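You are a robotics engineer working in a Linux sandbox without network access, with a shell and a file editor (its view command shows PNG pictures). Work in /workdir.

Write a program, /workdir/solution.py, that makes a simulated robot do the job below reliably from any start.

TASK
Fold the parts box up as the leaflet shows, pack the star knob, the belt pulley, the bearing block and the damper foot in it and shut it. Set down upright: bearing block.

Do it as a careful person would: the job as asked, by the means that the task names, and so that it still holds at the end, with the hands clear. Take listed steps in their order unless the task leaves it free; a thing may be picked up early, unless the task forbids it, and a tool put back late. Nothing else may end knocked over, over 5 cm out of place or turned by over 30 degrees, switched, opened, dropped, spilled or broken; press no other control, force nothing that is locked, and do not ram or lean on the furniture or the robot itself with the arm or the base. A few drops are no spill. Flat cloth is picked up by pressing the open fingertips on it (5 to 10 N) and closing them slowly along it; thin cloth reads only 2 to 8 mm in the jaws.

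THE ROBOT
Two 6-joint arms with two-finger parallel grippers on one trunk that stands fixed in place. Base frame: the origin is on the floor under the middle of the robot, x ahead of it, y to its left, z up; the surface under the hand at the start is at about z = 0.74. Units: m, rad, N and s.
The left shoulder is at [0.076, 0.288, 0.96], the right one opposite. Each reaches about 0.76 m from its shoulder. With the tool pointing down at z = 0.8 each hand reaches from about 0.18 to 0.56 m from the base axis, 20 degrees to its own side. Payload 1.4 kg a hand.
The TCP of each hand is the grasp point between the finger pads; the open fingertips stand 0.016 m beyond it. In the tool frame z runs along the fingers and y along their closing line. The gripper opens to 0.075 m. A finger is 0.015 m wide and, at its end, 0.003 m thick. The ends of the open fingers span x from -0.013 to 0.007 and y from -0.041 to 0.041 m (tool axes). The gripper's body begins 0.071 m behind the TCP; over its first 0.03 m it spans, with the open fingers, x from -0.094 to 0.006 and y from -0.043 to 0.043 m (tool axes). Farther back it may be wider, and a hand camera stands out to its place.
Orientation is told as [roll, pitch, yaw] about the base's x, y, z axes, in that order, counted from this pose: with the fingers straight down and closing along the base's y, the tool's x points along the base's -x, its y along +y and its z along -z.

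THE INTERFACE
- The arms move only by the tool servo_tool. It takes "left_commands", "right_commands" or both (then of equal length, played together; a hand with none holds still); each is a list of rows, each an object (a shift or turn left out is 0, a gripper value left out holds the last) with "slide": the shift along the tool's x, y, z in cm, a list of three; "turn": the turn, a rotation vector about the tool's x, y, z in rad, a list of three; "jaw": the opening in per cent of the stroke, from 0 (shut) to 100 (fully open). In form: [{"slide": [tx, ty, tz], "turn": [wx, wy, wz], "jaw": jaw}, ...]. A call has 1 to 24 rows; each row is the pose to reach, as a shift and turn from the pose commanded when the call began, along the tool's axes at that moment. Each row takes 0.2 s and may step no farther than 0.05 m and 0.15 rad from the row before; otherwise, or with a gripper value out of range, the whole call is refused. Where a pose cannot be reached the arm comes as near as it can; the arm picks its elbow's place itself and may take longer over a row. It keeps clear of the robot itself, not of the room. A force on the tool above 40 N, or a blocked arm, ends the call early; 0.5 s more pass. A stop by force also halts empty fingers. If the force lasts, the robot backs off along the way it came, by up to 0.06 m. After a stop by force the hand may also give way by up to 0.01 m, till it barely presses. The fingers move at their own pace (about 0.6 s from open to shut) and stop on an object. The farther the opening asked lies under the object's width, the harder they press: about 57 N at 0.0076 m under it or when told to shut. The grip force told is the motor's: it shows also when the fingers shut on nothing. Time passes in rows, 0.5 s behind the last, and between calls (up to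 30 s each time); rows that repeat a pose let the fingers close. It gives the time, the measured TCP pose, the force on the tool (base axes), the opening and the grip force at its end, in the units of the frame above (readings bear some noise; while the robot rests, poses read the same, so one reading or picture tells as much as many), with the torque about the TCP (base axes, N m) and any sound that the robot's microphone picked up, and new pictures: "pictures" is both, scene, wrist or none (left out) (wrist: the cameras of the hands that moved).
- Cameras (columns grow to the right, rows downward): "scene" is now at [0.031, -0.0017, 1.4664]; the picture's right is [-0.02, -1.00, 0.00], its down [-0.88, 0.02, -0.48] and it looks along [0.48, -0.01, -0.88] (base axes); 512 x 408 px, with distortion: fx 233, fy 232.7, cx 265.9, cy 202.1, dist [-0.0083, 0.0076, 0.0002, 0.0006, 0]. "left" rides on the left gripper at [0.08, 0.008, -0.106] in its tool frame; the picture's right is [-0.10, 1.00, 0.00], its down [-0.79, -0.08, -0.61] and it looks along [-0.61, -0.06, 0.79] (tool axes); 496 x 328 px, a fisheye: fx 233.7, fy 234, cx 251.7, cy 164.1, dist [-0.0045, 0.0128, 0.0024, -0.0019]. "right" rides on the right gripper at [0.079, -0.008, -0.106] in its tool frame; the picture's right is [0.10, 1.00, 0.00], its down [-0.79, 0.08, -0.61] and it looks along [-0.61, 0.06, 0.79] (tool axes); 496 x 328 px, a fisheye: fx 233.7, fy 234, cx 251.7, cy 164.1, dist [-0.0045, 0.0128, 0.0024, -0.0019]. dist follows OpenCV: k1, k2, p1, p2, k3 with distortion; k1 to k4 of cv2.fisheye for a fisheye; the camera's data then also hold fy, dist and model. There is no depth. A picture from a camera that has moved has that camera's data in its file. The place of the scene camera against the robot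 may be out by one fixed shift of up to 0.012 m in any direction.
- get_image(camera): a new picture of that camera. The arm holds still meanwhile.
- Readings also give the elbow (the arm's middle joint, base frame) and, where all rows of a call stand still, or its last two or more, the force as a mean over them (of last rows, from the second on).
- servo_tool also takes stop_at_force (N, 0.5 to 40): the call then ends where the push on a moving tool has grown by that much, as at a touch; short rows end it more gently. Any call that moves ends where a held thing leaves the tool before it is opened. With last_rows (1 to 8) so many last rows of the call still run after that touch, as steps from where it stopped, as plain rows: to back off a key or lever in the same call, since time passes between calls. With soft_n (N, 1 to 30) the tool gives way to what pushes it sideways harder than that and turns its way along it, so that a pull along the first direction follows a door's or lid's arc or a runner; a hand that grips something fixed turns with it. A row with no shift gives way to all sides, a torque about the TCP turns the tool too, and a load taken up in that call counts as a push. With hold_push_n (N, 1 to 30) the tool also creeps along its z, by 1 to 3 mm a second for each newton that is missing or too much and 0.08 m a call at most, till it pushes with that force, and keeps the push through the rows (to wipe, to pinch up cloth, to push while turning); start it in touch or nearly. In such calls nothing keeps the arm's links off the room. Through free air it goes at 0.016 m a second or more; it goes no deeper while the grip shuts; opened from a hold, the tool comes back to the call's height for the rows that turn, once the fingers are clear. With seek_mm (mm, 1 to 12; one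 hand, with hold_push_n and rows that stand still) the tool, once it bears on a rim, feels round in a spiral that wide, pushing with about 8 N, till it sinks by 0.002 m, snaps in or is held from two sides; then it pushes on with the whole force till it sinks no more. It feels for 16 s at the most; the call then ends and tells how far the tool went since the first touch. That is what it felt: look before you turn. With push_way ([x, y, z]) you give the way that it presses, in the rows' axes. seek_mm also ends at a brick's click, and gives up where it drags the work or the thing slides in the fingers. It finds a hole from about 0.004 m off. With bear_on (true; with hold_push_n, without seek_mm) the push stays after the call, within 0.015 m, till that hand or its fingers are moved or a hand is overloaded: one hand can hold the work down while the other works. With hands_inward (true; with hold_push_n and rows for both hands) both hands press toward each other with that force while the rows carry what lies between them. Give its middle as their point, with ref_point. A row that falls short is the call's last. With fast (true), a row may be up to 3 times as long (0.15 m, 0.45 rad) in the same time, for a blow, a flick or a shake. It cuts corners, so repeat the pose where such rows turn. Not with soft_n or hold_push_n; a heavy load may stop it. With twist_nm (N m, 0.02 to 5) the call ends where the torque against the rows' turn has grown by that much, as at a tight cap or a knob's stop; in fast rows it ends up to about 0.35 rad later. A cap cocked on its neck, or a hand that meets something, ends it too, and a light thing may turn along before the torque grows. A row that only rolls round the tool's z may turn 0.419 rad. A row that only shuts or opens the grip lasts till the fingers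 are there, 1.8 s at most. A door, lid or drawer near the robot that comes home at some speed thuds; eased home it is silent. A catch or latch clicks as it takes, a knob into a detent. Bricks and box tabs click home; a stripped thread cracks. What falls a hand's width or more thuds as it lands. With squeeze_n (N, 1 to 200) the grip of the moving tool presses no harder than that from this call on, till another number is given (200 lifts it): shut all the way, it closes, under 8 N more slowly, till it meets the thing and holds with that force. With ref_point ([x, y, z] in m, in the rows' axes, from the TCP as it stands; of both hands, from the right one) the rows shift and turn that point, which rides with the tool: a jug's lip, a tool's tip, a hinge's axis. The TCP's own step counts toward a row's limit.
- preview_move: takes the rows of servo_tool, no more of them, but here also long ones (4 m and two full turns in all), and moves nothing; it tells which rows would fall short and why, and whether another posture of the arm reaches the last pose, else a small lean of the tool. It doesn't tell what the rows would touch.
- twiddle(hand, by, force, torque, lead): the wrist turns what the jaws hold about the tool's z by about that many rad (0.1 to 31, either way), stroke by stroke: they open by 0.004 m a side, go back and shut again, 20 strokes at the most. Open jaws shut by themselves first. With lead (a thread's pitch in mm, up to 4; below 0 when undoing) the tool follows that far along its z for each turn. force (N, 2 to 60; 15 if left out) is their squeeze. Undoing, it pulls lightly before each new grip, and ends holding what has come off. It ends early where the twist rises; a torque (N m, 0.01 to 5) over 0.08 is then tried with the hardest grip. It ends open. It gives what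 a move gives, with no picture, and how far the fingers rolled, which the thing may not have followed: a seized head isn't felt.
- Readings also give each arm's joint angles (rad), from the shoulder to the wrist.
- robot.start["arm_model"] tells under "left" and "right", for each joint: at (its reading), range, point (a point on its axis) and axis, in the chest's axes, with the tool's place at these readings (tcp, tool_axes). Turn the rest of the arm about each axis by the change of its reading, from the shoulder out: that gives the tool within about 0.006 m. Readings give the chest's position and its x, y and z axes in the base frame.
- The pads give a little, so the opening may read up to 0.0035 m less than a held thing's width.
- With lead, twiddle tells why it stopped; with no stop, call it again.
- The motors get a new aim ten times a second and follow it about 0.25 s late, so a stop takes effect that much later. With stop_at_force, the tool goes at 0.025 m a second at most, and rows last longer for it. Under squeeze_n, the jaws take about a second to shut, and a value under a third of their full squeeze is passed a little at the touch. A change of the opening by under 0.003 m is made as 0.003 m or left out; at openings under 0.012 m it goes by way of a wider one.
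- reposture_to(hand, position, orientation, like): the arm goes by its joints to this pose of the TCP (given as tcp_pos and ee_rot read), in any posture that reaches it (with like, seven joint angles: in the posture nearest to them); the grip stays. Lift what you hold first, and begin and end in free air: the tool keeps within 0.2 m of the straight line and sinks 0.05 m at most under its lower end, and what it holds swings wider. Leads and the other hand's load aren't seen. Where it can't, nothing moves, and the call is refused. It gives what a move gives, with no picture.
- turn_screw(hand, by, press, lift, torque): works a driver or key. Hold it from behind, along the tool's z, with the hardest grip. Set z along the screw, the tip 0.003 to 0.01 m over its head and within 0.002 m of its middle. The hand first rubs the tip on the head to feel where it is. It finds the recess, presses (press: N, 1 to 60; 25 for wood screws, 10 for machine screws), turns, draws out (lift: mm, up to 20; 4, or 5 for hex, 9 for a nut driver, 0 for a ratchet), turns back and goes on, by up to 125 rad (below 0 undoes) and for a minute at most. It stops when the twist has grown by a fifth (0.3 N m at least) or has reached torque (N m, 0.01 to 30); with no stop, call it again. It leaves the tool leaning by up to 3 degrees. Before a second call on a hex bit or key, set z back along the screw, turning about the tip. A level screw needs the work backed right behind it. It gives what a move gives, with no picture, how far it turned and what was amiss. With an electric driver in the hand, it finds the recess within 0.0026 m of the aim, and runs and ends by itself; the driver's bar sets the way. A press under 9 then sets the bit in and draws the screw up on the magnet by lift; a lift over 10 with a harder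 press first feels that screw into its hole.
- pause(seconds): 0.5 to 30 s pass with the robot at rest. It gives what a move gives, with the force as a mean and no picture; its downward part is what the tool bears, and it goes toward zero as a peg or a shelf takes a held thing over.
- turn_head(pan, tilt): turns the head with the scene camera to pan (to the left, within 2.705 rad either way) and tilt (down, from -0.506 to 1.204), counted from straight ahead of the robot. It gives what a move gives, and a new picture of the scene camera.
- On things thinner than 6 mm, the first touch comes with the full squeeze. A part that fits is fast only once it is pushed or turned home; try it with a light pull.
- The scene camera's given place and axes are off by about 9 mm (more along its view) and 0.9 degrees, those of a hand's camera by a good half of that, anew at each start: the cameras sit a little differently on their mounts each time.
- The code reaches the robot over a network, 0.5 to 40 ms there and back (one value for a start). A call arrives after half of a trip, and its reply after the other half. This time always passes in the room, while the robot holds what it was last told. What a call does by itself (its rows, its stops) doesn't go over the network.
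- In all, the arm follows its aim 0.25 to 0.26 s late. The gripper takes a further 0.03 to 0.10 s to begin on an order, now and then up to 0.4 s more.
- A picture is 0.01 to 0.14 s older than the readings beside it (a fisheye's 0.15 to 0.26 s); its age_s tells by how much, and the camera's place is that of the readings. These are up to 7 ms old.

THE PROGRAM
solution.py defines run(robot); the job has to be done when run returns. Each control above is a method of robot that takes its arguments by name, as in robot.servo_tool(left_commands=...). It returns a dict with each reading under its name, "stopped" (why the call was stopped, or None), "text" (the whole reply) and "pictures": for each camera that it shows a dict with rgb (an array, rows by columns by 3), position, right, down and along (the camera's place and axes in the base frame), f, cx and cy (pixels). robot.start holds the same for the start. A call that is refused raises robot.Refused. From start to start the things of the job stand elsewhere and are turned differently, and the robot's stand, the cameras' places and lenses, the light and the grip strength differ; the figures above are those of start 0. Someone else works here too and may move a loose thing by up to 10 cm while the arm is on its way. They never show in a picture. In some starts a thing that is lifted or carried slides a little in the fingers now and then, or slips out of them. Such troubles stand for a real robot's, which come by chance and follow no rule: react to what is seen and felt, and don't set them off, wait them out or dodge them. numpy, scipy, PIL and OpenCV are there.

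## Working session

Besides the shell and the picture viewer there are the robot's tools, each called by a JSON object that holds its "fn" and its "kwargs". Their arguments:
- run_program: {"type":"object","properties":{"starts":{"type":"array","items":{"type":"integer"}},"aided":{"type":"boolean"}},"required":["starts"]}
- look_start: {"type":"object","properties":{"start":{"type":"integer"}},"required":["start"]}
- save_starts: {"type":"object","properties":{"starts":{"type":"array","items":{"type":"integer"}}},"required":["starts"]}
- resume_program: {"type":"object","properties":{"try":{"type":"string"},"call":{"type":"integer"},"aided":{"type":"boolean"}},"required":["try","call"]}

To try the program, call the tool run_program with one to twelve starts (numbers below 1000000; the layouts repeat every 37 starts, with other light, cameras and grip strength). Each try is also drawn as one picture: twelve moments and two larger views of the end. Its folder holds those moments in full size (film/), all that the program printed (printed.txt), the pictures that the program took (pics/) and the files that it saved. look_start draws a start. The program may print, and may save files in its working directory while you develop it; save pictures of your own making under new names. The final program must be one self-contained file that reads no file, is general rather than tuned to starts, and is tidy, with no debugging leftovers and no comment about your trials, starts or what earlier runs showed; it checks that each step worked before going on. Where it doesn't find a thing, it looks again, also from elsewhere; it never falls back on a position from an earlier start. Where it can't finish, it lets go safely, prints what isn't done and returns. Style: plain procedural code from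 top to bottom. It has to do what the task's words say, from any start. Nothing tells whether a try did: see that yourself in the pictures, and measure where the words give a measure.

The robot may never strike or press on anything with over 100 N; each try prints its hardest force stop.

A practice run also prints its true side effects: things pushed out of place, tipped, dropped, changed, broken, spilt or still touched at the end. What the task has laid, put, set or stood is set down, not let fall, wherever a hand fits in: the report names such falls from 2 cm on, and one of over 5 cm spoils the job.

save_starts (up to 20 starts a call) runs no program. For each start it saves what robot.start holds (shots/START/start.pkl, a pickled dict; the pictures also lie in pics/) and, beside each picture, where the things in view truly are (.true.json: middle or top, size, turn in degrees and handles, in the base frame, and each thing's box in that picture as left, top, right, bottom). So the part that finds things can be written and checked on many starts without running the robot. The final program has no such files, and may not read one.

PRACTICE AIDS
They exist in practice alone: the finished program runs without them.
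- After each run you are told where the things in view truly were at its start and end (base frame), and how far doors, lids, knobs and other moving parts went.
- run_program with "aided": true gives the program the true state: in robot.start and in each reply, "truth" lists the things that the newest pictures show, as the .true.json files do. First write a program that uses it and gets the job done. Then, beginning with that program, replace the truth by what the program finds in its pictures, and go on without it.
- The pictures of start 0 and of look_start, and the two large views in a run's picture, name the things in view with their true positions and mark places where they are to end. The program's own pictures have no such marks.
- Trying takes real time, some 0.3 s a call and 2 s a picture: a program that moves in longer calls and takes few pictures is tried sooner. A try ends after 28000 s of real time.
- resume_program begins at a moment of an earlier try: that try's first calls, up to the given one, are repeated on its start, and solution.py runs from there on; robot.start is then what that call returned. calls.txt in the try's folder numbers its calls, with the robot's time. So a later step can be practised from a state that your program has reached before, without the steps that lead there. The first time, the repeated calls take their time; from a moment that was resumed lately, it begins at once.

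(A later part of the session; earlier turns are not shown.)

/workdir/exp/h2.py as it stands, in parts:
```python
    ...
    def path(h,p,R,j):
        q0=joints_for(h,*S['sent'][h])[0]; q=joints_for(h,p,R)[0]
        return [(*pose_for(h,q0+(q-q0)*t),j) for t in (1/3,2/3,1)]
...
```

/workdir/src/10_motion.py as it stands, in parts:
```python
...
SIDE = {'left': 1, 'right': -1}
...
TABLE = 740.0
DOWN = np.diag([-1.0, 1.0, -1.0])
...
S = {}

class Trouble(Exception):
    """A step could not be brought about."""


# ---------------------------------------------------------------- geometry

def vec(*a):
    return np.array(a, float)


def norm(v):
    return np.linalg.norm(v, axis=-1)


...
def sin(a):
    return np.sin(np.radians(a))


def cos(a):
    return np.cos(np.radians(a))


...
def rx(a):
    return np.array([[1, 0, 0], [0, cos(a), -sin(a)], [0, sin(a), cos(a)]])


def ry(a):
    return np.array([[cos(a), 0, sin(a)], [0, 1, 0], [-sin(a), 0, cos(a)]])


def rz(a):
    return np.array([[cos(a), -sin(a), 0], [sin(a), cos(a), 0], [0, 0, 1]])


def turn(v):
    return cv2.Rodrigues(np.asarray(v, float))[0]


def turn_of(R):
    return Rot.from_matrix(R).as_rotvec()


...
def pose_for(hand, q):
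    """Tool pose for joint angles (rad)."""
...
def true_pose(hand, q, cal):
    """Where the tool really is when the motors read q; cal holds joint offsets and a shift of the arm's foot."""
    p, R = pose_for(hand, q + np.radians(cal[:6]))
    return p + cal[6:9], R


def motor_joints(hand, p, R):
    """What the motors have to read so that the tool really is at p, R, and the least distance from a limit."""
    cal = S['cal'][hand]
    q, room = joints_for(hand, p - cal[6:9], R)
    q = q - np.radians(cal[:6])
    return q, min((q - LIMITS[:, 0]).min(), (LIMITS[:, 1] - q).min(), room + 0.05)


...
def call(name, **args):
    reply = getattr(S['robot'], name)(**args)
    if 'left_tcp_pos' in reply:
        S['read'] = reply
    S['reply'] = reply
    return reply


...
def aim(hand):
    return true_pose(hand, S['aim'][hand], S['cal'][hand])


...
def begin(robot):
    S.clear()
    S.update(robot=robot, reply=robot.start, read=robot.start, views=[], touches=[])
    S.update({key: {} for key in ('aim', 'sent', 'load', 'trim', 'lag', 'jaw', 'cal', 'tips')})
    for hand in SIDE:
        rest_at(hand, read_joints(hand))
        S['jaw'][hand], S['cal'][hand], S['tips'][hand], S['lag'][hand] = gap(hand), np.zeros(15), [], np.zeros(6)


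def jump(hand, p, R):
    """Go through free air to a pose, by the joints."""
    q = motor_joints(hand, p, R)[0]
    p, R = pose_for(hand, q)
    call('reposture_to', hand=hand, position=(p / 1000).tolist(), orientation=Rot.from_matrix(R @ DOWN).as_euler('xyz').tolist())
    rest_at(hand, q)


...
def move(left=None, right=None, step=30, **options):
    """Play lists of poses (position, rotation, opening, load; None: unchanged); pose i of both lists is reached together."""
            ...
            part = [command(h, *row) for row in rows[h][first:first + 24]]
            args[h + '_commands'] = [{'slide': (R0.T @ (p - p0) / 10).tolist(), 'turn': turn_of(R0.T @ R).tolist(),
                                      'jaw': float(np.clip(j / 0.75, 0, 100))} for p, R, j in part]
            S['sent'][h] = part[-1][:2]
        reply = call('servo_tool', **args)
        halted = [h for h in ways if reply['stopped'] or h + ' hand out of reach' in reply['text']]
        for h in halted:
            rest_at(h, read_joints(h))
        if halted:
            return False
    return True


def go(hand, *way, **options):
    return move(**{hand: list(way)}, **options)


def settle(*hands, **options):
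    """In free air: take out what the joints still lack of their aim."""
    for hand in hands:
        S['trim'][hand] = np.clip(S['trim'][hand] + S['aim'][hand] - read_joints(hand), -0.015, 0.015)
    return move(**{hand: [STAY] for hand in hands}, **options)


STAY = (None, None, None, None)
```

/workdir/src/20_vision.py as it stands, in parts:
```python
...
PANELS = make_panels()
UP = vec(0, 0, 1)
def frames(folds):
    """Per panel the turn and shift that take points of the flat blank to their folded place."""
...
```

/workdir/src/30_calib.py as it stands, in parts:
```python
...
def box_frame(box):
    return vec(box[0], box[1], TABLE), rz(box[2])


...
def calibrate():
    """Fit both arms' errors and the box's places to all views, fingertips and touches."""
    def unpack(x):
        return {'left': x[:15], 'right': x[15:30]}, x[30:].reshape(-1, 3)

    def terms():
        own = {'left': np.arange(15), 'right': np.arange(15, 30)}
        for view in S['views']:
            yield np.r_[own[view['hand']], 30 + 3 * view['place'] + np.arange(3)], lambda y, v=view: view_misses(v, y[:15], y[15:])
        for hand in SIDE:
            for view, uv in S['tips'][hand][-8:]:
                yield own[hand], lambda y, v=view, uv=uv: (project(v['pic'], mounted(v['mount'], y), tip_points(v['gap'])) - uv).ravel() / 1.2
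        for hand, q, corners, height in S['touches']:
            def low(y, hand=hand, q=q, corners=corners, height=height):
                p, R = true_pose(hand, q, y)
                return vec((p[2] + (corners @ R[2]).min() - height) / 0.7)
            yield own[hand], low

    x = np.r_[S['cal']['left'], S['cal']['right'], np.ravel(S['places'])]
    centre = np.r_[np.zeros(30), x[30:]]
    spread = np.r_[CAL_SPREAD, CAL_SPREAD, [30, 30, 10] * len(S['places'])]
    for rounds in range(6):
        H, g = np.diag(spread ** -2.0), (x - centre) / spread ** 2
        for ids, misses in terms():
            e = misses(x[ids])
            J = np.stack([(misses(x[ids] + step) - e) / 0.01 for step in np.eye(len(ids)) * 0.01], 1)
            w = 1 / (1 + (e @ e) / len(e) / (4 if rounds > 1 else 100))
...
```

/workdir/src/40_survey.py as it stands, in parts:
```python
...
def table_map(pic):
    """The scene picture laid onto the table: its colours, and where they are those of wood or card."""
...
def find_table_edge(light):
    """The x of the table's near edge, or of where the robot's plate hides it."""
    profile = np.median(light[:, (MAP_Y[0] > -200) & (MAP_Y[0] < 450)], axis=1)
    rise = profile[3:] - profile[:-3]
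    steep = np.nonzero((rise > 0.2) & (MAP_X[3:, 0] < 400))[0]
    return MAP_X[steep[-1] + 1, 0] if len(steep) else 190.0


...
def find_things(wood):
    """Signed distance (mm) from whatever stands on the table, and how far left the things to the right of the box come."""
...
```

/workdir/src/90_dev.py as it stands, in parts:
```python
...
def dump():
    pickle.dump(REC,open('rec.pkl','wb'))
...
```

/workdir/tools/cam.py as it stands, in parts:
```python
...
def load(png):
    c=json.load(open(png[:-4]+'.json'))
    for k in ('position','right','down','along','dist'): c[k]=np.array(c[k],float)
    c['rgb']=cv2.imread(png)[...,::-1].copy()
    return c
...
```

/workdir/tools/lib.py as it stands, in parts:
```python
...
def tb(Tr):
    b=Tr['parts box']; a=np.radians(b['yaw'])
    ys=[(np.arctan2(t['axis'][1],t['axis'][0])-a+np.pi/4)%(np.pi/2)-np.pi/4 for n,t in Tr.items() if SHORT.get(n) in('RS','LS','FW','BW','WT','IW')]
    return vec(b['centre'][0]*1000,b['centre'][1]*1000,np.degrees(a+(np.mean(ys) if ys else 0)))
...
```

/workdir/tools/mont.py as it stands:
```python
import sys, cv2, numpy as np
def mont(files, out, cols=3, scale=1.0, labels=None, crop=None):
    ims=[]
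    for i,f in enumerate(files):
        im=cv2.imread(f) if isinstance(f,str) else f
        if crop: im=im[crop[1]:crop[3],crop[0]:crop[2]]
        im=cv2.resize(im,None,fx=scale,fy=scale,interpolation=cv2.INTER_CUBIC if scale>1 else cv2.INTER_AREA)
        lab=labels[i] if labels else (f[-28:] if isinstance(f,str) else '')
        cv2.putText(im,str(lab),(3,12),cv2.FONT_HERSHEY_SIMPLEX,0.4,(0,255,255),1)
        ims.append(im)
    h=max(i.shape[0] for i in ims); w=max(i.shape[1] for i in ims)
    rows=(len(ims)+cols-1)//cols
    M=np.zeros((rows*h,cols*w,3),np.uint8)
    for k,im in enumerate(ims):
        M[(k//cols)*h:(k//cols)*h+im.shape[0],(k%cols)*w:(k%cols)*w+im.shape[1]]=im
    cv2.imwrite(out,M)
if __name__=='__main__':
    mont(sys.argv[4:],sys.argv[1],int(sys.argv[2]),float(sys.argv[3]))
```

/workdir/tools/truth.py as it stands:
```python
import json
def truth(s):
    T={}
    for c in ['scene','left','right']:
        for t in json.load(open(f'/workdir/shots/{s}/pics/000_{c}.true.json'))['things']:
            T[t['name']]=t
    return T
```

```bash
cd /workdir; for f in k2 k3 m4 m5 n1 n2 p1; do echo "### $f"; cat exp/$f.py; done; echo '### design'; cat tools/design.py; echo '### lib'; cat tools/lib.py; cat tools/b.sh
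```

```text
### k2
def wing_grip(s,f,jaw=None,hd=80,out=0): 
    return grip(('right' if s>0 else 'left')+' wing',f,(s*(104+out*sin(hd)),200+out*cos(hd)),-90-s*hd,s,jaw)
def raise_lid(hd=72):
    L=(*aim('left'),0,np.zeros(6)); pitch=lambda p,t:swung(p,(0,-73,0),rx(t))[:2]+p[2:]
    R0=turn(np.radians([32,46,0]))@rz(60); R1=box_frame(S['places'][-1])[1].T@wing_grip(1,{'back':90},20,hd)[1]@DOWN
    def fork(t,A,out=0,off=0):
        u=(A/90)**2; R=rx(-t)@R0@turn(turn_of(R0.T@R1)*u)
        p=against('right wing',{'back':A},(96-8*u,182+15*u),R,60-40*u,-1,min(A/10,1.5),off)
        return pitch((p[0]+[0,-out,0],*p[1:]),t)
    go('left',pitch(L,12),STAY,step=15)
    p=fork(12,0,45,6); via('right',(p[0]+[0,0,60],*p[1:]))
    go('right',p,fork(12,0,0,6),step=15,pictures='both'); log('at','right')
    steps=[(12,0),(12,8),(6,18),(0,30),(0,45),(0,60),(0,70),(0,80),(0,90)]
    move(left=[pitch(L,t) for t,A in steps],right=[fork(t,A) for t,A in steps],step=15,pictures='both'); log('up','left','right')
    S['lax']=True
    go('right',wing_grip(1,{'back':90},14,hd)); go('right',(None,None,0,None),STAY,STAY,STAY,squeeze_n=40); log('grip','right')
    call('pause',seconds=4)
    go('left',(None,None,26,None),STAY,STAY); go('left',(L[0]+[-20,20,90],None,None,None),pictures='both'); log('left off','right')
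def left_wing(top=125):
    f=lambda a:{'back':90,'left wing':a}
    jump('left',*wing_grip(-1,f(0),30,68,60)[:2])
    go('left',wing_grip(-1,f(0),30,68,50),wing_grip(-1,f(0),30,68),step=15,pictures='both'); log('at','left')
    go('left',(None,None,0,None),STAY,STAY,STAY,squeeze_n=40); log('grip','left')
    go('left',*[wing_grip(-1,f(a),0,68) for a in np.linspace(0,top,10)],STAY,step=15,pictures='both'); log('swung','left','right')
    call('pause',seconds=5)
    go('left',*[wing_grip(-1,f(a),0,68) for a in np.linspace(top,70,4)],wing_grip(-1,f(70),20,68),STAY,wing_grip(-1,f(70),20,68,50),step=15,pictures='both'); log('left wing done')
def run(robot):
    dev_start(robot,32); look()
    S['jaw']['left']=0
    park('right'); raise_lid(); left_wing()
### k3
def flap_grip(f,jaw=None,out=0,X=-42,hd=38):
    return grip('flap',f,(X-out*sin(hd),270+out*cos(hd)),-90+hd,-1,jaw)
def right_wing(top=115,hd=72):
    f=lambda a:{'back':82,'lid':8,'right wing':a}
    p=aim('left'); go('left',(p[0]+[-30,40,70],None,None,None))
    jump('left',*flap_grip(f(0),30,55)[:2])
    go('left',flap_grip(f(0),30,45),flap_grip(f(0),30),step=15,pictures='both'); log('at','left')
    S['lax']=True
    go('left',(None,None,0,None),STAY,STAY,STAY,squeeze_n=40); log('grip','left')
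    go('right',*[wing_grip(1,{'back':90,'right wing':a},0,hd) for a in np.linspace(0,top,10)],STAY,step=15,pictures='both'); log('swung','left','right')
    call('pause',seconds=5)
    f=lambda a:{'back':90,'right wing':a}
    go('right',*[wing_grip(1,f(a),0,hd) for a in np.linspace(top,65,4)],wing_grip(1,f(65),20,hd),STAY,wing_grip(1,f(65),20,hd,50),step=15,pictures='both'); log('right wing done')
    park('right')
def flap(top=120):
    steps=[dict(back=82-30*t,lid=8-8*t,flap=top*t) for t in np.linspace(0,1,10)]
    go('left',*[flap_grip(f,0) for f in steps],STAY,step=15,pictures='both'); log('flap','left')
    call('pause',seconds=5)
    f=dict(back=52,flap=70)
    go('left',flap_grip({**f,'flap':95},0),flap_grip(f,0),flap_grip(f,24),STAY,flap_grip(f,24,50),step=15,pictures='both'); log('flap done')
    park('left'); look(); log('end')
def run(robot):
    dev_start(robot,32); S['places']=[vec(372,96,-89)]
    S['jaw']['right']=0
    right_wing(); flap()
### m4
def lid_folds(A,w=60,fl=60):
    b=min(A,90); return {'back':b,'lid':A-b,'left wing':w,'right wing':w,'flap':fl}
def blend(R0,R1,t): return R0@turn(turn_of(R0.T@R1)*np.clip(t,0,1))
def spot(name,f,x,y,z=0):
    R,t=frames(f)[name]; return t+R@vec(x,y,z)
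def front_grip(R,X,out=0,jaw=0,down=0):
    p=P((X,-68.2,29),R,corner(R),jaw,(0,0,-down)); return (p[0]-p[1][:,2]*out,*p[1:])
def lid_push(A,R,X,u,g,F=2,off=0,finger=-1):
    return against('lid',lid_folds(A),(X,114.8+u),R,g,finger,F,off)
def astride(A,w,down=3,inward=0,ahead=6,X=-50,u=98,d=22,pitch=5,up=0):
    f=lid_folds(A,w); c,B=box_frame(S['places'][-1])
    a=spot('lid',f,X,247.1+min(ahead+6,0))+[0,-max(ahead,-6),up]; b=spot('left wing',f,-81.7-d,114.8+u)
    y=unit(b-a); x=unit(np.cross(y,np.cross(vec(0,-cos(pitch),-sin(pitch)),y))); R=B@np.stack([x,y,np.cross(x,y)],1); g=norm(b-a)
    return c+B@(a+b)/2-R[:,2]*16,R,g,sum(np.r_[F,np.cross(R@vec(0,k*g/2,16),F)] for F,k in ((B@(vec(0,0,-down) if ahead>-6 else frames(f)['lid'][0][:,2]*down),-1),(B[:,0]*inward,1)))
def wing_push(A,w,R,F=0,off=0):
    return against('right wing',lid_folds(A,w),(81.7+22,114.8+95),R,0,0,F,off)
def tuck(Y,z,R,X=-25,F=0):
    return P((X,Y,z),R,vec(6,2.6*np.sign((R@DOWN)[1,1]),16),0,(0,F,0))
R0=turn(np.radians([21,-44,0]))@rz(115); RL=rx(5)@ry(-45)@rz(90); RR=rx(8)@ry(45)@rz(90); RH=ry(35)@rz(180); RT=rx(12)@ry(-35)
def on_flap(A,r,down,up=0,X=-54):
    return P(spot('flap',lid_folds(A),X,247.1+r)+[0,0,up],RL,(0,-30,16),60,(0,0,-down))
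def raise_keys():
    return [lid_push(A,blend(R0,RL,(A-45)/50),X,u,g,F) for A,X,u,g,F in ((40,-66,55,0,1),(55,-66,60,0,2),(70,-64,72,0,2),(85,-60,92,20,2),(100,-56,108,50,2),(112,-54,120,60,1.5))]+[on_flap(113,0,0,8),on_flap(113,7,0,3),on_flap(116,6,3.5)]
def two_tips(a,b,Fa,Fb,pitch=5):
    c,B=box_frame(S['places'][-1]); y=unit(b-a); x=unit(np.cross(y,np.cross(vec(0,-cos(pitch),-sin(pitch)),y))); R=B@np.stack([x,y,np.cross(x,y)],1); g=norm(b-a)
    return c+B@(a+b)/2-R[:,2]*16,R,g,sum(np.r_[B@F,np.cross(R@vec(0,k*g/2,16),B@F)] for F,k in ((Fa,-1),(Fb,1)))
def straddle(A,w,down=0,inward=0,off=0,u=90,X=56,wide=None):
    f=lid_folds(A,w); n=frames(f)['lid'][0][:,2]
    b=spot('lid',f,X,114.8+u,-off)+[0,5,0]; a=spot('right wing',f,81.7+22,114.8+u+4)+[0,5,0]
    if wide is not None: a=a+(b+[45,0,-20]-a)*wide
    return two_tips(a,b,vec(-inward,0,0),n*down,8)
### m5
def raise_up():
    g=lambda **k:front_grip(RH,42,**k)
    via('right',g(out=70,jaw=26)); go('right',g(out=40,jaw=26)); settle('right'); go('right',g(jaw=26),step=12)
    go('right',g(),STAY,STAY,STAY,squeeze_n=40); go('right',g(down=5)); log('held','right')
    p=lid_push(33,R0,-66,55,0,0,6); go('left',(None,None,0,None)); via('left',(p[0]+[0,60,0],*p[1:]))
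    go('left',p,step=15); settle('left')
    ks=raise_keys()
    for a,b in ((0,6),(6,8),(8,9)):
        go('left',*ks[a:b],step=12,pictures='wrist'); log(b,'left','right')
    go('right',g(jaw=26),STAY,STAY); go('right',g(out=30,jaw=26),(g(out=30)[0]+[-10,-110,20],None,0,None),step=20,pictures='scene'); log('right off','left')
def wings_in(w0=64):
    p=straddle(122,w0-15,off=8)
    move(left=[astride(118,w0-15),astride(122,w0-8)],right=[(p[0]+[10,-50,25],*p[1:]),p],step=20,pictures='scene'); settle('right'); log('at','left','right')
    def play(*ks): move(left=[astride(A,w,dl,F,4,up=up) for A,w,F,dl,up,dr,off in ks],right=[straddle(A,w-3,dr,F*.85,off) for A,w,F,dl,up,dr,off in ks],step=6,pictures='scene')
    play((122,w0,0,3,0,0,6),(122,80,2,3,0,0,4),(123,99,4.5,3,0,0,2),(125,99,4.5,2,0,1,0),(127,99,4.5,0,9,2,0)); log('wings','left','right')
    play((135,99,4.5,0,9,2,0),(143,99,4.5,0,9,2,0),(151,97,4,0,9,2,0)); log('entered','left','right')
    play((153,80,0,0,9,2.5,0),(154,70,0,0,9,2.5,0)); log('low','left','right')
def tuck_in():
    hold=lambda A,F,off=0,u=42:straddle(A,70,F,0,off,u,X=52,wide=1)
    RT=rx(15)@ry(-40); t=lambda Y,z,F=0:tuck(Y,z,RT,-5,F)
    p=aim('left'); move(left=[(p[0]+[0,20,25],None,None,np.zeros(6)),(p[0]+[-50,40,30],None,0,None)],right=[straddle(154,70,2.5,wide=1),hold(153,3,u=36)],step=12,pictures='scene'); log('right on','right')
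    go('left',t(-105,85),t(-100,50),step=20); settle('left'); go('right',hold(158,8),step=5,pictures='scene'); log('left at','left','right')
    go('left',t(-80,49),t(-68,49,4),t(-57,48,6),step=5,pictures='scene'); log('tucked','left','right')
    go('right',hold(164,11),hold(170,12),step=3,pictures='scene'); log('lower','left','right')
    go('left',t(-75,52),t(-95,70),step=8,pictures='scene'); log('off','right')
    go('right',hold(175,14),hold(180,22),STAY,step=4,pictures='scene'); log('shut','right')
    call('pause',seconds=6)
    go('right',hold(180,0),hold(180,0,60),step=10,pictures='scene'); log('free')
    call('pause',seconds=10); look(); log('later')
def run(robot):
    dev_start(robot,32); look(); S['lax']=True; S['mute']='RS LS RFE LFE RBE LBE FW WT IW'.split()
    raise_up(); b=S['places'][-1]
    if norm(tbox()[:2]-b[:2])>8: return
    wings_in()
    if norm(tbox()[:2]-b[:2])>12 or (ang('lid') or 0)<50: return
    tuck_in()
### n1
def run(robot):
    dev_start(robot,32); look(); park('left')
    h='right'; Z=np.zeros(6); lam=20
    for n,spot,w,psi in (('bearing block',(-35,24),26,0),('damper foot',(38,24),42,60),('belt pulley',(-38,-28),44,70),('star knob',(38,-26),41,70)):
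        def at(z,j):
            c=vec(*t['centre'][:2],0)*1000+np.r_[S['err'][:2],0]
            yaw=(t['yaw']+90)%180-90 if n=='bearing block' else (t['yaw']-40)%60+40 if n=='star knob' else psi
            return (c+[0,0,744+z],rz(yaw)@ry(-lam)@DOWN,j,Z)
        if n not in T(): park(h); look()
        t=T()[n]; g=min(75,w+20)
        go(h,at(100,g),at(60,g),pictures='wrist'); t=T()[n]; go(h,at(60,g)); settle(h); go(h,at(23,g),step=15)
        go(h,at(23,0),STAY,STAY,STAY,STAY,squeeze_n=25); print(n,gap(h),force(h),where(h)[0]-aim(h)[0])
        go(h,at(110,0),step=20)
        put=lambda z,j:P((*spot,3+z),rz(90+30)@ry(-lam),(0,0,0),j)
        go(h,put(110,0),put(40,0)); settle(h)
        go(h,put(22,0),STAY,step=8,pictures='wrist'); log('down',h)
        g=gap(h)+10; go(h,put(23,g),STAY,put(110,g),pictures='both')
    park(h); look(); log('end')
### n2
def run(robot):
    dev_start(robot,32); look(); park('left'); S['lax']=True
    t={n:T()[n] for n in ('bearing block','damper foot','belt pulley','star knob')}
    h='right'; Z=np.zeros(6)
    for n,spot,w in (('bearing block',(-40,22),26),):
        c=vec(*t[n]['centre'][:2],0)*1000+np.r_[S['err'][:2],0]
        yaw=(t[n]['yaw']+90)%180-90 if n=='bearing block' else (t[n]['yaw']+30)%60-30 if n=='star knob' else 0
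        R=rz(yaw)@DOWN; g=min(75,w+24)
        at=lambda z,j:(c+[0,0,744+z+16],R,j,Z)
        k=dict(pictures='wrist'); pr=lambda:print(where(h)[0],gap(h),force(h),T().get(n,{}).get('centre'),S['reply']['stopped'])
        go(h,at(80,g),at(40,g)); settle(h,**k); pr(); go(h,at(8,g),step=15,**k); pr()
        go(h,at(8,0),STAY,STAY,STAY,STAY,squeeze_n=25,**k); pr()
        go(h,at(90,0),step=20,**k); pr()
### p1
def run(robot):
    dev_start(robot,32); S['lax']=True; S['mute']=list(SHORT.values())
    park('right'); h='left'
    for tag,R,N,g in (('upright',rz(90),10,75),('lean20',rx(20)@rz(90),10,75),('upright25',rz(90),25,75)):
        look(); b=S['places'][-1].copy()
        at=lambda z,f=0,x=0:P((0,20,z),R,corner(R),g,(x,0,-f))
        go(h,at(80),at(8)); go(h,at(3),at(3,N),STAY,step=8); log(tag,h)
        S['places']=[b+[0,40,0]]; go(h,at(3,N,-N*.2),STAY,step=8,pictures='wrist'); log('shift',h)
        S['places']=[b+[0,40,20]]; go(h,at(3,N),STAY,step=8,pictures='wrist'); log('turn',h)
        S['places']=[b]; go(h,at(3,N,N*.2),STAY,step=8,pictures='wrist'); log('back',h)
        go(h,at(3),at(80))
### design
from lib import *
SL,SX,SBOX=pickle.load(open('/workdir/v/spheres.pkl','rb'))
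S.update(cal={h:np.zeros(15) for h in SIDE},places=[vec(400,100,-90)])
def spheres(hand,q):
    s,d=SIDE[hand],np.degrees(q); base=rz(-s*d[0])
    o=vec(60,300*s,960)+base@vec(20,0,0); R1=base@ry(d[1]); e=o+R1@vec(0,0,264); R2=base@ry(d[1]+d[2]); w=e+R2@vec(-60,0,245)
    R3=base@ry(d[1]+d[2]+d[3]); w2=w+R3@vec(0,0,74); R4=R3@rx(s*(90-d[4])); p,R=pose_for(hand,q)
    return np.array([o,e,w,w2,p])[SL]+np.einsum('sij,sj->si',np.array([R1,R2,R3,R4,R])[SL],SX[:,:3])
def grid(*a): return np.stack(np.meshgrid(*a),-1).reshape(-1,3)
BODY=np.vstack([grid(np.linspace(-94,6,7),np.linspace(-45,45,7),[-71]),grid(np.linspace(-94,6,7),[-55,55],[-85,-110]),grid([-94,6],np.linspace(-45,45,5),[-90,-110]),grid([30,65,102],[-20,0,20],[-95,-130])])
def hand_points(opening,h0=6):
    h,u,v=[a.ravel() for a in np.meshgrid(np.arange(h0,86,5),np.linspace(0,1,6),[0,1])]
    return np.vstack([BODY]+[np.stack([6-u*(13+h),s*(opening/2+v*(2.6+0.27*h)),16-h],1) for s in (1,-1)])
def panel_gap(pts,folds,skip=()):
    best=(99,'')
    for n,(R,t) in frames(folds).items():
        if n in skip or (abs(R[2,2]-1)<1e-6 and abs(t[2])<1e-6): continue
        a=(pts-t)@R; o=np.array(PANELS[n][3],float)
        if n=='inner': o=o[[0,1,10,11]]
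        way=unit(np.roll(o,-1,0)-o); d=a[:,None,:2]-o
        out=np.maximum(-(way[:,0]*d[...,1]-way[:,1]*d[...,0]).min(1),0)
        best=min(best,(np.hypot(out,a[:,2]-1.5).min()-1.5,n))
    return best
def margins(poses,folds=None,skip={}):
    "poses {hand:(p,R,opening,..)} -> dict of margins in mm"
    m={}; sp={}
    c,B=box_frame(S['places'][-1])
    for h,(p,R,j,*rest) in poses.items():
        q,room=joints_for(h,p,R); k=h[0]
        lim=np.minimum(q-LIMITS[:,0],LIMITS[:,1]-q); lim[2]=9
        m[k+'q%d'%(lim.argmin()+1)]=np.degrees(lim.min())*2-10
        w=p-R@vec(44,0,166.3)-vec(60,300*SIDE[h],960); ph=q[1:4].sum()
        m[k+'reach']=516.2-np.hypot(np.hypot(*w[:2])-20-74*np.sin(ph),w[2]-74*np.cos(ph))-15
        sp[h]=spheres(h,q+give(h,q,rest[0]) if rest and rest[0] is not None else q)
        m[k+'plate']=(norm(sp[h]-np.clip(sp[h],[-300,-500,SBOX[1]],[SBOX[0],500,SBOX[2]]))-SX[:,3])[2:].min()-8
        m[k+'table']=min((p+BODY@R.T)[:,2].min(),(spheres(h,q)[:,2]-SX[:,3])[:21].min())-TABLE-20
        if folds is not None:
            g,n=panel_gap((p+hand_points(j or 0)@R.T-c)@B,folds,skip.get(h,())); m[k+':'+n]=(g-4)*3
    if len(sp)==2: m['arms']=(norm(sp['left'][:,None]-sp['right'])-SX[:,3][:,None]-SX[:,3]).min()-12
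    return m
def worst(keys,x,places):
    w={}
    for pl in places:
        S['places']=[vec(*pl)]
        for i,k in enumerate(keys(*x)):
            for n,v in margins(*k).items():
                if v<w.get(n,(999,))[0]: w[n]=(round(v),pl[1],i)
    return sorted((v,n) for n,v in w.items())
def search(keys,lo,hi,places,n=500,seed=0,cap=40):
    rng=np.random.default_rng(seed); lo,hi=vec(*lo),vec(*hi)
    def sc(x):
        w=worst(keys,x,places); v=np.minimum([a[0][0] for a in w],cap); return -8*np.log(np.exp(-v/8).sum())
    pop=[(sc(x),tuple(x)) for x in rng.uniform(lo,hi,(n//3,len(lo)))]
    for i in range(2*n//3):
        pop=sorted(pop)[-5:]; x=np.clip(pop[rng.integers(5)][1]+rng.normal(size=len(lo))*(hi-lo)*.15*(1-i/(.7*n))*(rng.random(len(lo))<.5),lo,hi); pop.append((sc(x),tuple(x)))
    x=np.round(max(pop)[1]); print(x,worst(keys,x,places)[:4]); return x
### lib
import glob as _g, sys, pickle, time
sys.path.insert(0,'/workdir/tools')
for _f in sorted(_g.glob('/workdir/src/*.py')): exec(compile(open(_f).read(),_f,'exec'))
from mont import mont
def tb(Tr):
    b=Tr['parts box']; a=np.radians(b['yaw'])
    ys=[(np.arctan2(t['axis'][1],t['axis'][0])-a+np.pi/4)%(np.pi/2)-np.pi/4 for n,t in Tr.items() if SHORT.get(n) in('RS','LS','FW','BW','WT','IW')]
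    return vec(b['centre'][0]*1000,b['centre'][1]*1000,np.degrees(a+(np.mean(ys) if ys else 0)))
def draw(pic,cam,folds,k=2,col=(0,255,0),im=None):
    if im is None: im=cv2.resize(pic['rgb'][...,::-1],None,fx=k,fy=k,interpolation=cv2.INTER_CUBIC)
    ids,m,d=visible_marks(folds,cam[0])
    for mm,dd,h in zip(m,d,MARKS[4][ids]):
        a,b=(project(pic,cam,np.array([mm-dd*h*.4,mm+dd*h*.4]))+.5)*k-.5
        cv2.line(im,tuple((a*16).astype(int)),tuple((b*16).astype(int)),col,1,cv2.LINE_AA,4)
    return im
#!/bin/bash
cd /workdir; f=""; for x in "$@"; do f="$f exp/$x.py"; done; cat src/*.py $f > solution.py; python -m py_compile solution.py
```

```bash
cd /workdir; cat exp/e3.py; cat tools/t4.py; ls runs | tail -5; ls runs/070*; grep -rh -i "left the\|held thing" runs/0[3-7]*/printed.txt | cut -c1-220 | sort | uniq -c | sort -rn | head -5; grep -rh "SHORT" runs/0[3-7]*/printed.txt | cut -c1-300 | tail -3; tail -3 runs/070*/calls.txt | cut -c1-300; cat tools/layouts.py | head -30
```

```text
def run(robot):
    begin(robot)
    c,B=tbox(); rng=np.random.default_rng(1)
    rec('scene');rec('left');rec('right')
    park={'left':(vec(.25,.40,.97),DOWN),'right':(vec(.25,-.40,.97),DOWN)}
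    jump('right',*park['right']);jump('left',*park['left'])
    for pan,tilt in ((.25,1.1),(0,1.0),(.5,1.2)):
        call('turn_head',pan=pan,tilt=tilt); rec('scene')
    for h in SIDE:
        n=0
        while n<22:
            R=rz(rng.uniform(-70,70)-SIDE[h]*20)@rx(rng.uniform(-30,30))@ry(rng.uniform(-35,10))@DOWN
            tgt=c+B@vec(rng.uniform(-.1,.1),rng.uniform(-.1,.15),0)
            look=R@vec(-.35,0,.93); hgt=rng.uniform(.045,.12)
            p=tgt-look*hgt/-look[2]
            if joints_for(h,p,R)[1]<.1 or (p+R@vec(.1,0,-.11))[0]<.21 or p[0]<.26 or p[0]>.52 or look[2]>-.6: continue
            jaw=[100,40,100,0][n%4]
            a=S['aim'][h][0]
            go(h,(vec(*a[:2],max(a[2],.82)),None,None),(vec(*p[:2],max(p[2],.82)),R,jaw),(p,R,jaw),(p,R,jaw),(p,R,jaw),step=.045,pictures='wrist'); rec(h); n+=1
        a=S['aim'][h][0]
        go(h,(vec(*a[:2],.9),None,100),(*park[h],None))
    dump()
from lib import *
class Rb: pass
for run in sys.argv[1:]:
    R=pickle.load(open(run+'/rec.pkl','rb')); rb=Rb(); rb.start=R[0]['read']; begin(rb)
    tr=tb(R[0]['truth']); S['places']=[tr.copy()]
    V=[]
    for r in R:
        if r['cam']=='scene': continue
        S['read']=r['read']; v=view_of(r['cam'],r['pic']); V.append(v)
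        if v['gap']>70: note_fingertips(v)
    calibrate(); t0=time.time(); cnt={'left':0,'right':0}
    for v in V:
        h=v['hand']; cam=expected_camera(v,S['cal'][h],S['places'][-1])
        if cnt[h]<3: v['fit']=fit_view(v['pic'],shift_search(prepare(v['pic']),cam,{},40),{},10,(20,4))
        else: v['fit']=fit_view(v['pic'],cam,{},6,(5,1))
        f=v['fit']; v['ok']=f['count']>25 and f['share']>.55
        if v['ok']: keep_view(v); cnt[h]+=1; calibrate() if cnt[h]<8 else None
    calibrate()
    print(run,time.time()-t0,'box err',S['places'][0]-tr,[(v['fit']['count'],round(v['fit']['share']*100)) for v in V])
    for h in SIDE:
        E=[]
        for v in S['views']:
            if v['hand']==h: E.append(np.linalg.solve(v['weight'],view_misses(v,S['cal'][h],S['places'][0])))
        print(h,len(S['tips'][h]),len(E),S['cal'][h],np.sqrt(np.mean(np.square(E),0))*[1,1,1,10,10,10],'tips',np.median([(project(v['pic'],mounted(v['mount'],S['cal'][h]),tip_points(v['gap']))-uv).ravel() for v,uv in S['tips'][h]],0))
    pickle.dump((S['cal'],S['places'][0]-tr),open(f'/workdir/v/cal{run.split("start")[1]}.pkl','wb'))
067_start32
068_start32
069_start32
070_start32
071_start32
calls.txt
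film
film.png
pics
printed.txt
solution.py
      1 left off [271 175 -98] RS90 LS92 RBE86 LBE88 BW40 LID0 FL104 LW90 RW88 STOP:stopped in row 5 (right hand): the held thing left the tool; the commanded pose is now the
      1 HALT [428 114 -88] RS91 LS91 RFE91 LFE91 RBE-11 LBE-13 FW90 WT98 IW57 STOP:stopped in row 3 (right hand): the held thing left the tool; the commanded pose is now the
      1 HALT [428 114 -88] RS88 LS89 RFE90 LFE90 RBE-11 LBE-13 FW90 WT75 IW105 STOP:stopped in row 2 (right hand): the held thing left the tool; the commanded pose is now the
HALT [371 97 -88] RS90 LS92 RBE86 LBE88 FW91 WT89 BW40 LW72 SHORT:
done [356 95 -87 z742 t1] RS90 LS92 RBE88 LBE89 WT89 BW65 LID5 FL156 LW90 RW36 SHORT:
HALT [271 175 -98] RS90 LS92 LFE90 RBE86 LBE88 FW89 WT89 IW90 BW40 LW90 SHORT:
271 507.6 s servo_tool
272 518.1 s pause
273 518.1 s get_image
exec(open('/workdir/tools/lib.py').read())
from truth import truth
ims=[]
for s in range(37):
    st=pickle.load(open(f'shots/{s}/start.pkl','rb')); pic=st['pictures']['scene']; Tr=truth(s)
    k=3.6; xs=np.arange(800,60,-k); ys=np.arange(620,-380,-k)
    Y,X=np.meshgrid(ys,xs); im=sample(pic['rgb'],project(pic,camera_of(pic),np.stack([X,Y,0*X+740],-1)))[...,::-1].copy()
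    px=lambda p:(np.stack([(620-p[...,1])/k,(800-p[...,0])/k],-1)).astype(np.int32)
    c,B=box_frame(tb(Tr))
    for n,(_,_,_,o) in PANELS.items(): cv2.polylines(im,[px(np.c_[o,np.zeros(len(o))]@B.T+c)],True,(0,0,255),1)
    if 'order tray' in Tr:
        t=Tr['order tray']; cv2.polylines(im,[px(np.array([[75,100,0],[-75,100,0],[-75,-100,0],[75,-100,0]])@rz(t['yaw']).T+vec(*t['centre'])*1000)],True,(0,255,0),1)
    for sy in (1,-1): cv2.circle(im,tuple(px(vec(60,300*sy))),int(520/k),(255,255,0),1)
    cv2.putText(im,str(s),(3,14),0,.5,(0,255,255),2); ims.append(im)
ims+=[ims[0]*0]*5
cv2.imwrite('v/a.png',np.vstack([np.hstack(ims[i*7:i*7+7]) for i in range(6)]))
```

View /workdir/v/a.png

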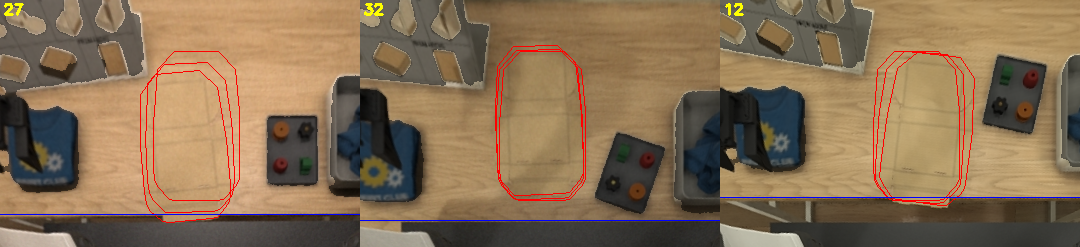

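```bash
cd /workdir; cat tools/s2.py | head -30; cat tools/truth.py; python - <<'E'
import sys; sys.path.insert(0,'tools')
from lib import *
from truth import truth
T0=truth(32)
for n in ('order tray','star knob','parts box'): print(T0[n])
print(list(T0))
E
```

```text
from lib import *
from truth import truth
ims=[]
def one(tag,pic,Tr,show):
    t0=time.time(); m=table_map(pic); S['edge']=find_table_edge(m[2]); pl,lead=find_blank(*m); b=tb(Tr); S['places']=[pl]
    S['clear'],ym=find_things(m[3])
    d=pl-b; d[2]=wrap(d[2]); print(tag,np.round(d).astype(int),'%.2f'%lead,int(S['edge']),int(ym),end=' | ')
    if not show: return
    im=sample(pic['rgb'],project(pic,camera_of(pic),np.stack([MAP_X,MAP_Y,0*MAP_X+740],-1)))[...,::-1].copy(); im[S['clear']<0]//=2
    px=lambda p:((p[...,:2]-[MAP_X[0,0],MAP_Y[0,0]])/CELL)[...,::-1].astype(np.int32)
    for p in plan_path(pl,vec(425,max(ym+160,70),-90)):
        c,B=box_frame(p); cv2.polylines(im,[px(np.c_[cv2.convexHull(outline_points(30).astype(np.float32))[:,0],np.zeros(len(cv2.convexHull(outline_points(30).astype(np.float32))))]@B.T+c)],True,(0,0,255),1)
    im[int((S['edge']-120)/3)]=(255,0,0); im=im[::-1,::-1].copy(); cv2.putText(im,str(tag),(3,14),0,.5,(0,255,255),2); ims.append(im)
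for run in ('27','32','12'):
    R=pickle.load(open(f'/workdir/runs/010_start{run}/rec.pkl','rb')); sc=[r for r in R if r['cam']=='scene']
    one(run,sc[1]['pic'],R[0]['truth'],1)
for s in range(37):
    one(s,pickle.load(open(f'/workdir/shots/{s}/start.pkl','rb'))['pictures']['scene'],truth(s),0)
cv2.imwrite('/workdir/v/a.png',np.hstack(ims))
import json
def truth(s):
    T={}
    for c in ['scene','left','right']:
        for t in json.load(open(f'/workdir/shots/{s}/pics/000_{c}.true.json'))['things']:
            T[t['name']]=t
    return T
{'name': 'order tray', 'centre': [0.328, -0.147, 0.747], 'size': [0.15, 0.2, 0.014], 'yaw': -109.0, 'tilt': 0, 'foot_top_z': [0.74, 0.754], 'box': [175, -4, 337, 160]}
{'name': 'star knob', 'centre': [0.292, -0.097, 0.756], 'size': [0.044, 0.04, 0.024], 'yaw': -109.0, 'tilt': 0, 'foot_top_z': [0.744, 0.768], 'box': [270, 43, 306, 80]}
{'name': 'parts box', 'centre': [0.428, 0.115, 0.741], 'size': [0.173, 0.143, 0.003], 'yaw': -88.0, 'tilt': 0, 'foot_top_z': [0.74, 0.743], 'box': [343, 113, 441, 191]}
['parts box', 'star knob', 'parts box inside', 'belt pulley', 'bearing block', 'damper foot', 'order tray', 'parts box wall top', 'parts box front wall', 'parts box inner wall', 'parts box right front ear', 'parts box left front ear', 'parts box right side', 'parts box left side', 'parts box back wall', 'parts box right back ear']
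```

```bash
cd /workdir; cat > tools/lay3.py <<'E'
from lib import *
from truth import truth
out={}
for s in range(37):
    Tr=truth(s); m=table_map(pickle.load(open(f'/workdir/shots/{s}/start.pkl','rb'))['pictures']['scene'])
    S['edge']=find_table_edge(m[2]); b=tb(Tr); S['places']=[b]; clear,ym=find_things(m[3])
    t=Tr.get('order tray'); tr=None
    if t:
        cs=np.array([[75,100,0],[-75,100,0],[-75,-100,0],[75,-100,0]])@rz(t['yaw']).T+vec(*t['centre'])*1000; tr=(cs[:,1].max(),*(vec(*t['centre'][:2])*1000),t['yaw'])
    out[s]=dict(box=b,edge=S['edge'],ym=ym,tray=tr,T=Tr,clear=clear)
    print(s,np.round(b).astype(int),int(S['edge']),int(ym),None if tr is None else np.round(tr).astype(int),end=' | ' if s%2==0 else '\n')
pickle.dump(out,open('/workdir/v/lay.pkl','wb'))
E
python tools/lay3.py
```

```text
0 [ 470   82 -119] 270 -90 [ -83  392 -176 -101] | 1 [495 146   1] 207 -99 [ -84  359 -162  -88]
2 [ 272  135 -121] 174 -36 [ -20  263 -116 -103] | 3 [294  37 -89] 213 -117 [ -92  380 -188  103]
4 [310  89 -96] 195 -66 None | 5 [ 302  289 -108] 189 90 None
6 [480 197 -96] 267 36 None | 7 [404 179 -92] 201 -6 [  4 356 -96 -74]
8 [ 399  154 -111] 192 0 [   6  369  -87 -101] | 9 [455 271 -22] 273 48 None
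10 [412 248  26] 195 54 [ 74 441 -14  98] | 11 [ 450  212 -106] 225 60 None
12 [401  52 -96] 261 -132 None | 13 [ 420  145 -126] 213 -39 [ -46  388 -152  175]
14 [453 130  33] 207 -54 [ -54  373 -137  -95] | 15 [ 460  160 -116] 261 -18 [ -8 408 -96  82]
16 [ 382  118 -110] 177 -72 [ -31  260 -141   65] | 17 [ 307   92 -118] 192 210 [-113  354 -201  -98]
18 [400 189 -98] 210 30 [ 36 390 -44 -93] | 19 [ 413  128 -106] 264 -72 [ -56  460 -149  -79]
20 [499 235 -88] 261 33 None | 21 [ 425  156 -101] 198 -18 None
22 [263 244 -93] 192 105 [ 57 279 -21 -92] | 23 [450  38 -91] 276 -120 [-114  476 -202  -82]
24 [ 471  147 -125] 213 -27 None | 25 [ 300  133 -104] 183 -63 [ -50  352 -135  -96]
26 [417 265 -94] 270 108 None | 27 [356  91 -85] 219 -150 [-148  398 -223   90]
28 [473 194 -80] 336 39 [ 36 442 -47 -85] | 29 [ 390  199 -111] 174 39 [ 49 333 -41 -99]
30 [445 286 -89] 192 105 None | 31 [378  31 -76] 204 132 [-100  352 -197  -76]
32 [428 115 -88] 195 -45 [ -44  328 -147 -109] | 33 [ 462  176 -115] 261 -39 [ -34  534 -116  -94]
34 [ 360  185 -105] 225 -36 [ -36  316 -123   83] | 35 [421 138   5] 186 -42 None
36 [ 451  141 -108] 270 -75 [ -59  391 -149  -81] | 
```

```bash
cd /workdir; cat exp/k1.py; python - <<'E'
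import re
s=open('src/10_motion.py').read()
s=s.replace('''class Trouble(Exception):
    """A step could not be brought about."""
''','''class Trouble(Exception):
    """A step could not be brought about."""


class Halted(Trouble):
    """The robot ended a move early."""
''')
s=s.replace("S = {}\n","NO_LOAD = np.zeros(6)\nSTAY = (None, None, None, None)\nS = {}\n")
s=s.replace("\n\nSTAY = (None, None, None, None)\n","",1) if s.count("STAY = (None")>2 else s
s=s[:s.rindex("\n\nSTAY = (None, None, None, None)")]
s=s.replace('''        if halted:
            return False
    return True
''','''        if halted:
            raise Halted(reply['stopped'] or 'a pose was out of reach')
''').replace("    return move(**{hand: list(way)}, **options)","    move(**{hand: list(way)}, **options)").replace("    return move(**{hand: [STAY] for hand in hands}, **options)","    move(**{hand: [STAY] for hand in hands}, **options)")
s=s.replace("views=[], touches=[])","views=[], folds={}, heard='')").replace("    S['reply'] = reply\n","    S['reply'] = reply\n    S['heard'] += str(reply.get('heard') or '')\n")
s=s.replace('''def jump(hand, p, R):
    """Go through free air to a pose, by the joints."""
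    q = motor_joints(hand, p, R)[0]
    p, R = pose_for(hand, q)
''','''def anchor(hand):
    """In free air: command the hand's aim outright, so that later shifts count from a known pose."""
    q = S['aim'][hand]
    p, R = pose_for(hand, q)
''')
open('src/10_motion.py','w').write(s)
s=open('src/30_calib.py').read()
a=s.index("        for hand, q, corners, height in S['touches']"); b=s.index("    x = np.r_[S['cal']['left']")
s=s[:a]+"\n"+s[b:]
s=s.replace("to all views, fingertips and touches","to all views and fingertips")
open('src/30_calib.py','w').write(s)
E
tail -12 src/10_motion.py; grep -n "STAY =" src/10_motion.py
cat > src/50_hands.py <<'E'


# ---------------------------------------------------------------- hands at the box
# A pose is (position, rotation, opening, load). Turns R are told in the box frame, counted from straight down:
# rz(90) has the camera toward the front, rx(+) tilts the hand toward the front and ry(+) toward the right.

HAND = {1: 'right', -1: 'left'}
MIRROR = np.diag([-1.0, 1.0, 1.0])
FINGER = np.array([(6 - u * (13 + h), v * (2.6 + 0.27 * h), 16 - h)
                   for h in np.arange(0, 72, 1.5) for u in np.linspace(0, 1, 8) for v in (0, 1)])


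def here():
    return box_frame(S['places'][-1])


def sided(s, R):
    """A turn for the right hand (s = 1), or its mirror image for the left one (s = -1)."""
    return R if s > 0 else MIRROR @ R @ MIRROR @ rz(180)


def lean(toward, by, yaw):
    return rz(toward) @ ry(by) @ rz(yaw - toward)


def blend(R0, R1, share):
    return R0 @ turn(turn_of(R0.T @ R1) * np.clip(share, 0, 1))


def corner(R, y=0):
    """The lower corner of a fingertip."""
    return min(((6, y, 16), (-7, y, 16)), key=lambda at: (R @ DOWN @ at)[2])


def pose(point, R, at=(0, 0, 16), jaw=None, push=(0, 0, 0)):
    """The pose that has the tool's point `at` on a point of the box frame and pushes there."""
    c, B = here()
    R, F = B @ R @ DOWN, B @ vec(*push)
    return c + B @ vec(*point) - R @ vec(*at), R, jaw, np.r_[F, np.cross(R @ vec(*at), F)]


def shifted(p, by, jaw=None):
    """A pose moved along the box's axes, without its load."""
    return p[0] + here()[1] @ vec(*by), p[1], p[2] if jaw is None else jaw, NO_LOAD


def backed(p, by, jaw=None):
    """A pose drawn back along the fingers, without its load."""
    return p[0] - p[1][:, 2] * by, p[1], p[2] if jaw is None else jaw, NO_LOAD


def pitched(p, angle, up=0):
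    """A pose carried along when the box is tipped forward about its front crease."""
    c, B = here()
    pivot, W = c + B @ vec(0, -72, 0), B @ rx(angle) @ B.T
    return pivot + W @ (p[0] - pivot) + UP * up, W @ p[1], p[2], p[3]


def spot(name, folds, x, y, z=0):
    R, t = frames(folds)[name]
    return t + R @ vec(x, y, z)


def finger_points(opening, fingers=(-1, 1)):
    return np.vstack([(FINGER + [0, opening / 2, 0]) * [1, s, 1] for s in fingers])


def against(name, folds, at, R, opening=0, finger=0, push=0, off=0):
    """The pose at which a finger (0: both) just bears on a panel's outer face, with its tip over the point `at` of the blank."""
    Rp, t = frames(folds)[name]
    tip = vec(0, finger * opening / 2, 16)
    points = (finger_points(opening, [finger] if finger else [-1, 1]) - tip) @ (R @ DOWN).T @ Rp + vec(*at, 0)
    outline = np.array(PANELS[name][3], float)[[0, 1, 10, 11] if name == 'inner' else slice(None)]
    way, d = unit(np.roll(outline, -1, 0) - outline), points[:, None, :2] - outline
    depth = points[(way[:, 0] * d[..., 1] - way[:, 1] * d[..., 0] > 0).all(1), 2].max()
    return pose(t + Rp @ vec(*at, -depth - off), R, tip, opening, Rp[:, 2] * push)


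def pinch(name, folds, at, heading, flip, opening=0):
    """The pose that has a panel between the pads, the fingers pointing along it in the direction heading of the blank."""
    Rp, t = frames(folds)[name]
    z, y = vec(cos(heading), sin(heading), 0), UP * flip
    return pose(t + Rp @ vec(*at, 1.5), Rp @ np.stack([np.cross(y, z), y, z], 1) @ DOWN, (0, 0, 0), opening)


def two_tips(a, b, push_a, push_b, pitch):
    """The pose with one fingertip on a and the other on b, pointing toward the front, and pushing with each."""
    c, B = here()
    y, opening = unit(b - a), norm(b - a)
    x = unit(np.cross(y, vec(0, cos(pitch), sin(pitch))))
    R = B @ np.stack([-np.cross(y, x), y, x], 1)
    load = sum(np.r_[B @ F, np.cross(R @ vec(0, s * opening / 2, 16), B @ F)] for F, s in ((push_a, -1), (push_b, 1)))
    return c + B @ (a + b) / 2 - R[:, 2] * 16, R, opening, load


def room(hand, poses):
    """How far (rad) the arm stays from its limits at these poses."""
    return min(motor_joints(hand, *p[:2])[1] for p in poses)


def easiest(hand, choices, poses_for):
    """The first choice that leaves the arm ample room at all its poses, or else the one that leaves the most."""
    return max(choices, key=lambda choice: min(room(hand, poses_for(choice)), 0.25))


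def jaws(squeeze=40, **openings):
    """Open or shut the fingers where the hands stand."""
    try:
        move(**{hand: [(None, None, opening, None)] + [STAY] * 3 for hand, opening in openings.items()}, squeeze_n=squeeze)
    except Halted as stop:
        if 'left the tool' not in str(stop):
            raise


def travel(over=0, **goals):
    """Through free air to the goals: straight, or if need be by way of a height over the table, turning as the joints would."""
    ways = {}
    for hand, (p1, R1, opening, _) in goals.items():
        p0, R0 = aim(hand)
        a, b = [vec(*p[:2], max(p[2], TABLE + over)) for p in (p0, p1)]
        qa, qb = motor_joints(hand, a, R0)[0], motor_joints(hand, b, R1)[0]
        across = [(a + (b - a) * t, true_pose(hand, qa + (qb - qa) * t, S['cal'][hand])[1], None, NO_LOAD) for t in (0.25, 0.5, 0.75)]
        ways[hand] = [(a, R0, None, NO_LOAD), *across, (b, R1, opening, NO_LOAD), (p1, R1, opening, NO_LOAD)]
    move(**ways, step=40)


def parked(hand):
    return vec(215, 470 * SIDE[hand], 960), rz(20 * SIDE[hand]) @ DOWN, None, NO_LOAD


def aside(hand):
    """Out of the other hand's way, and not far."""
    return vec(330, S['places'][-1][1] * 0.6 + SIDE[hand] * 320, 930), DOWN, None, NO_LOAD
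E
python - <<'E'
import sys; sys.path.insert(0,'/workdir/tools')
import numpy as np
unit=lambda v:v/np.linalg.norm(v); vec=lambda *a:np.array(a,float)
y=unit(vec(-.7,.1,-.5)); d=vec(0,-.99,-.1)
x=unit(np.cross(y,np.cross(d,y))); print(np.stack([x,y,np.cross(x,y)],1))
x=unit(np.cross(y,-d)); print(np.stack([np.cross(y,x),y,x],1))
E
```

```text
def run(robot):
    dev_start(robot,32); look()
    at=side_grip('right',-15,30); take('right',at)
    S['places']=[vec(370,90,-90)]
    go('right',at(),STAY,step=15); look(); log('moved','right')
    back_ear(-1); park('left'); leave('right',at); park('right'); look()
    at=side_grip('left',-30,10); take('left',at)
    back_ear(1)
            raise Halted(reply['stopped'] or 'a pose was out of reach')


def go(hand, *way, **options):
    move(**{hand: list(way)}, **options)


def settle(*hands, **options):
    """In free air: take out what the joints still lack of their aim."""
    for hand in hands:
        S['trim'][hand] = np.clip(S['trim'][hand] + S['aim'][hand] - read_joints(hand), -0.015, 0.015)
    move(**{hand: [STAY] for hand in hands}, **options)
15:STAY = (None, None, None, None)
[[-0.04603589 -0.80829038  0.58698157]
 [-0.98997303  0.11547005  0.08136378]
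 [-0.13354436 -0.57735027 -0.80550144]]
[[-0.04603589 -0.80829038  0.58698157]
 [-0.98997303  0.11547005  0.08136378]
 [-0.13354436 -0.57735027 -0.80550144]]
```

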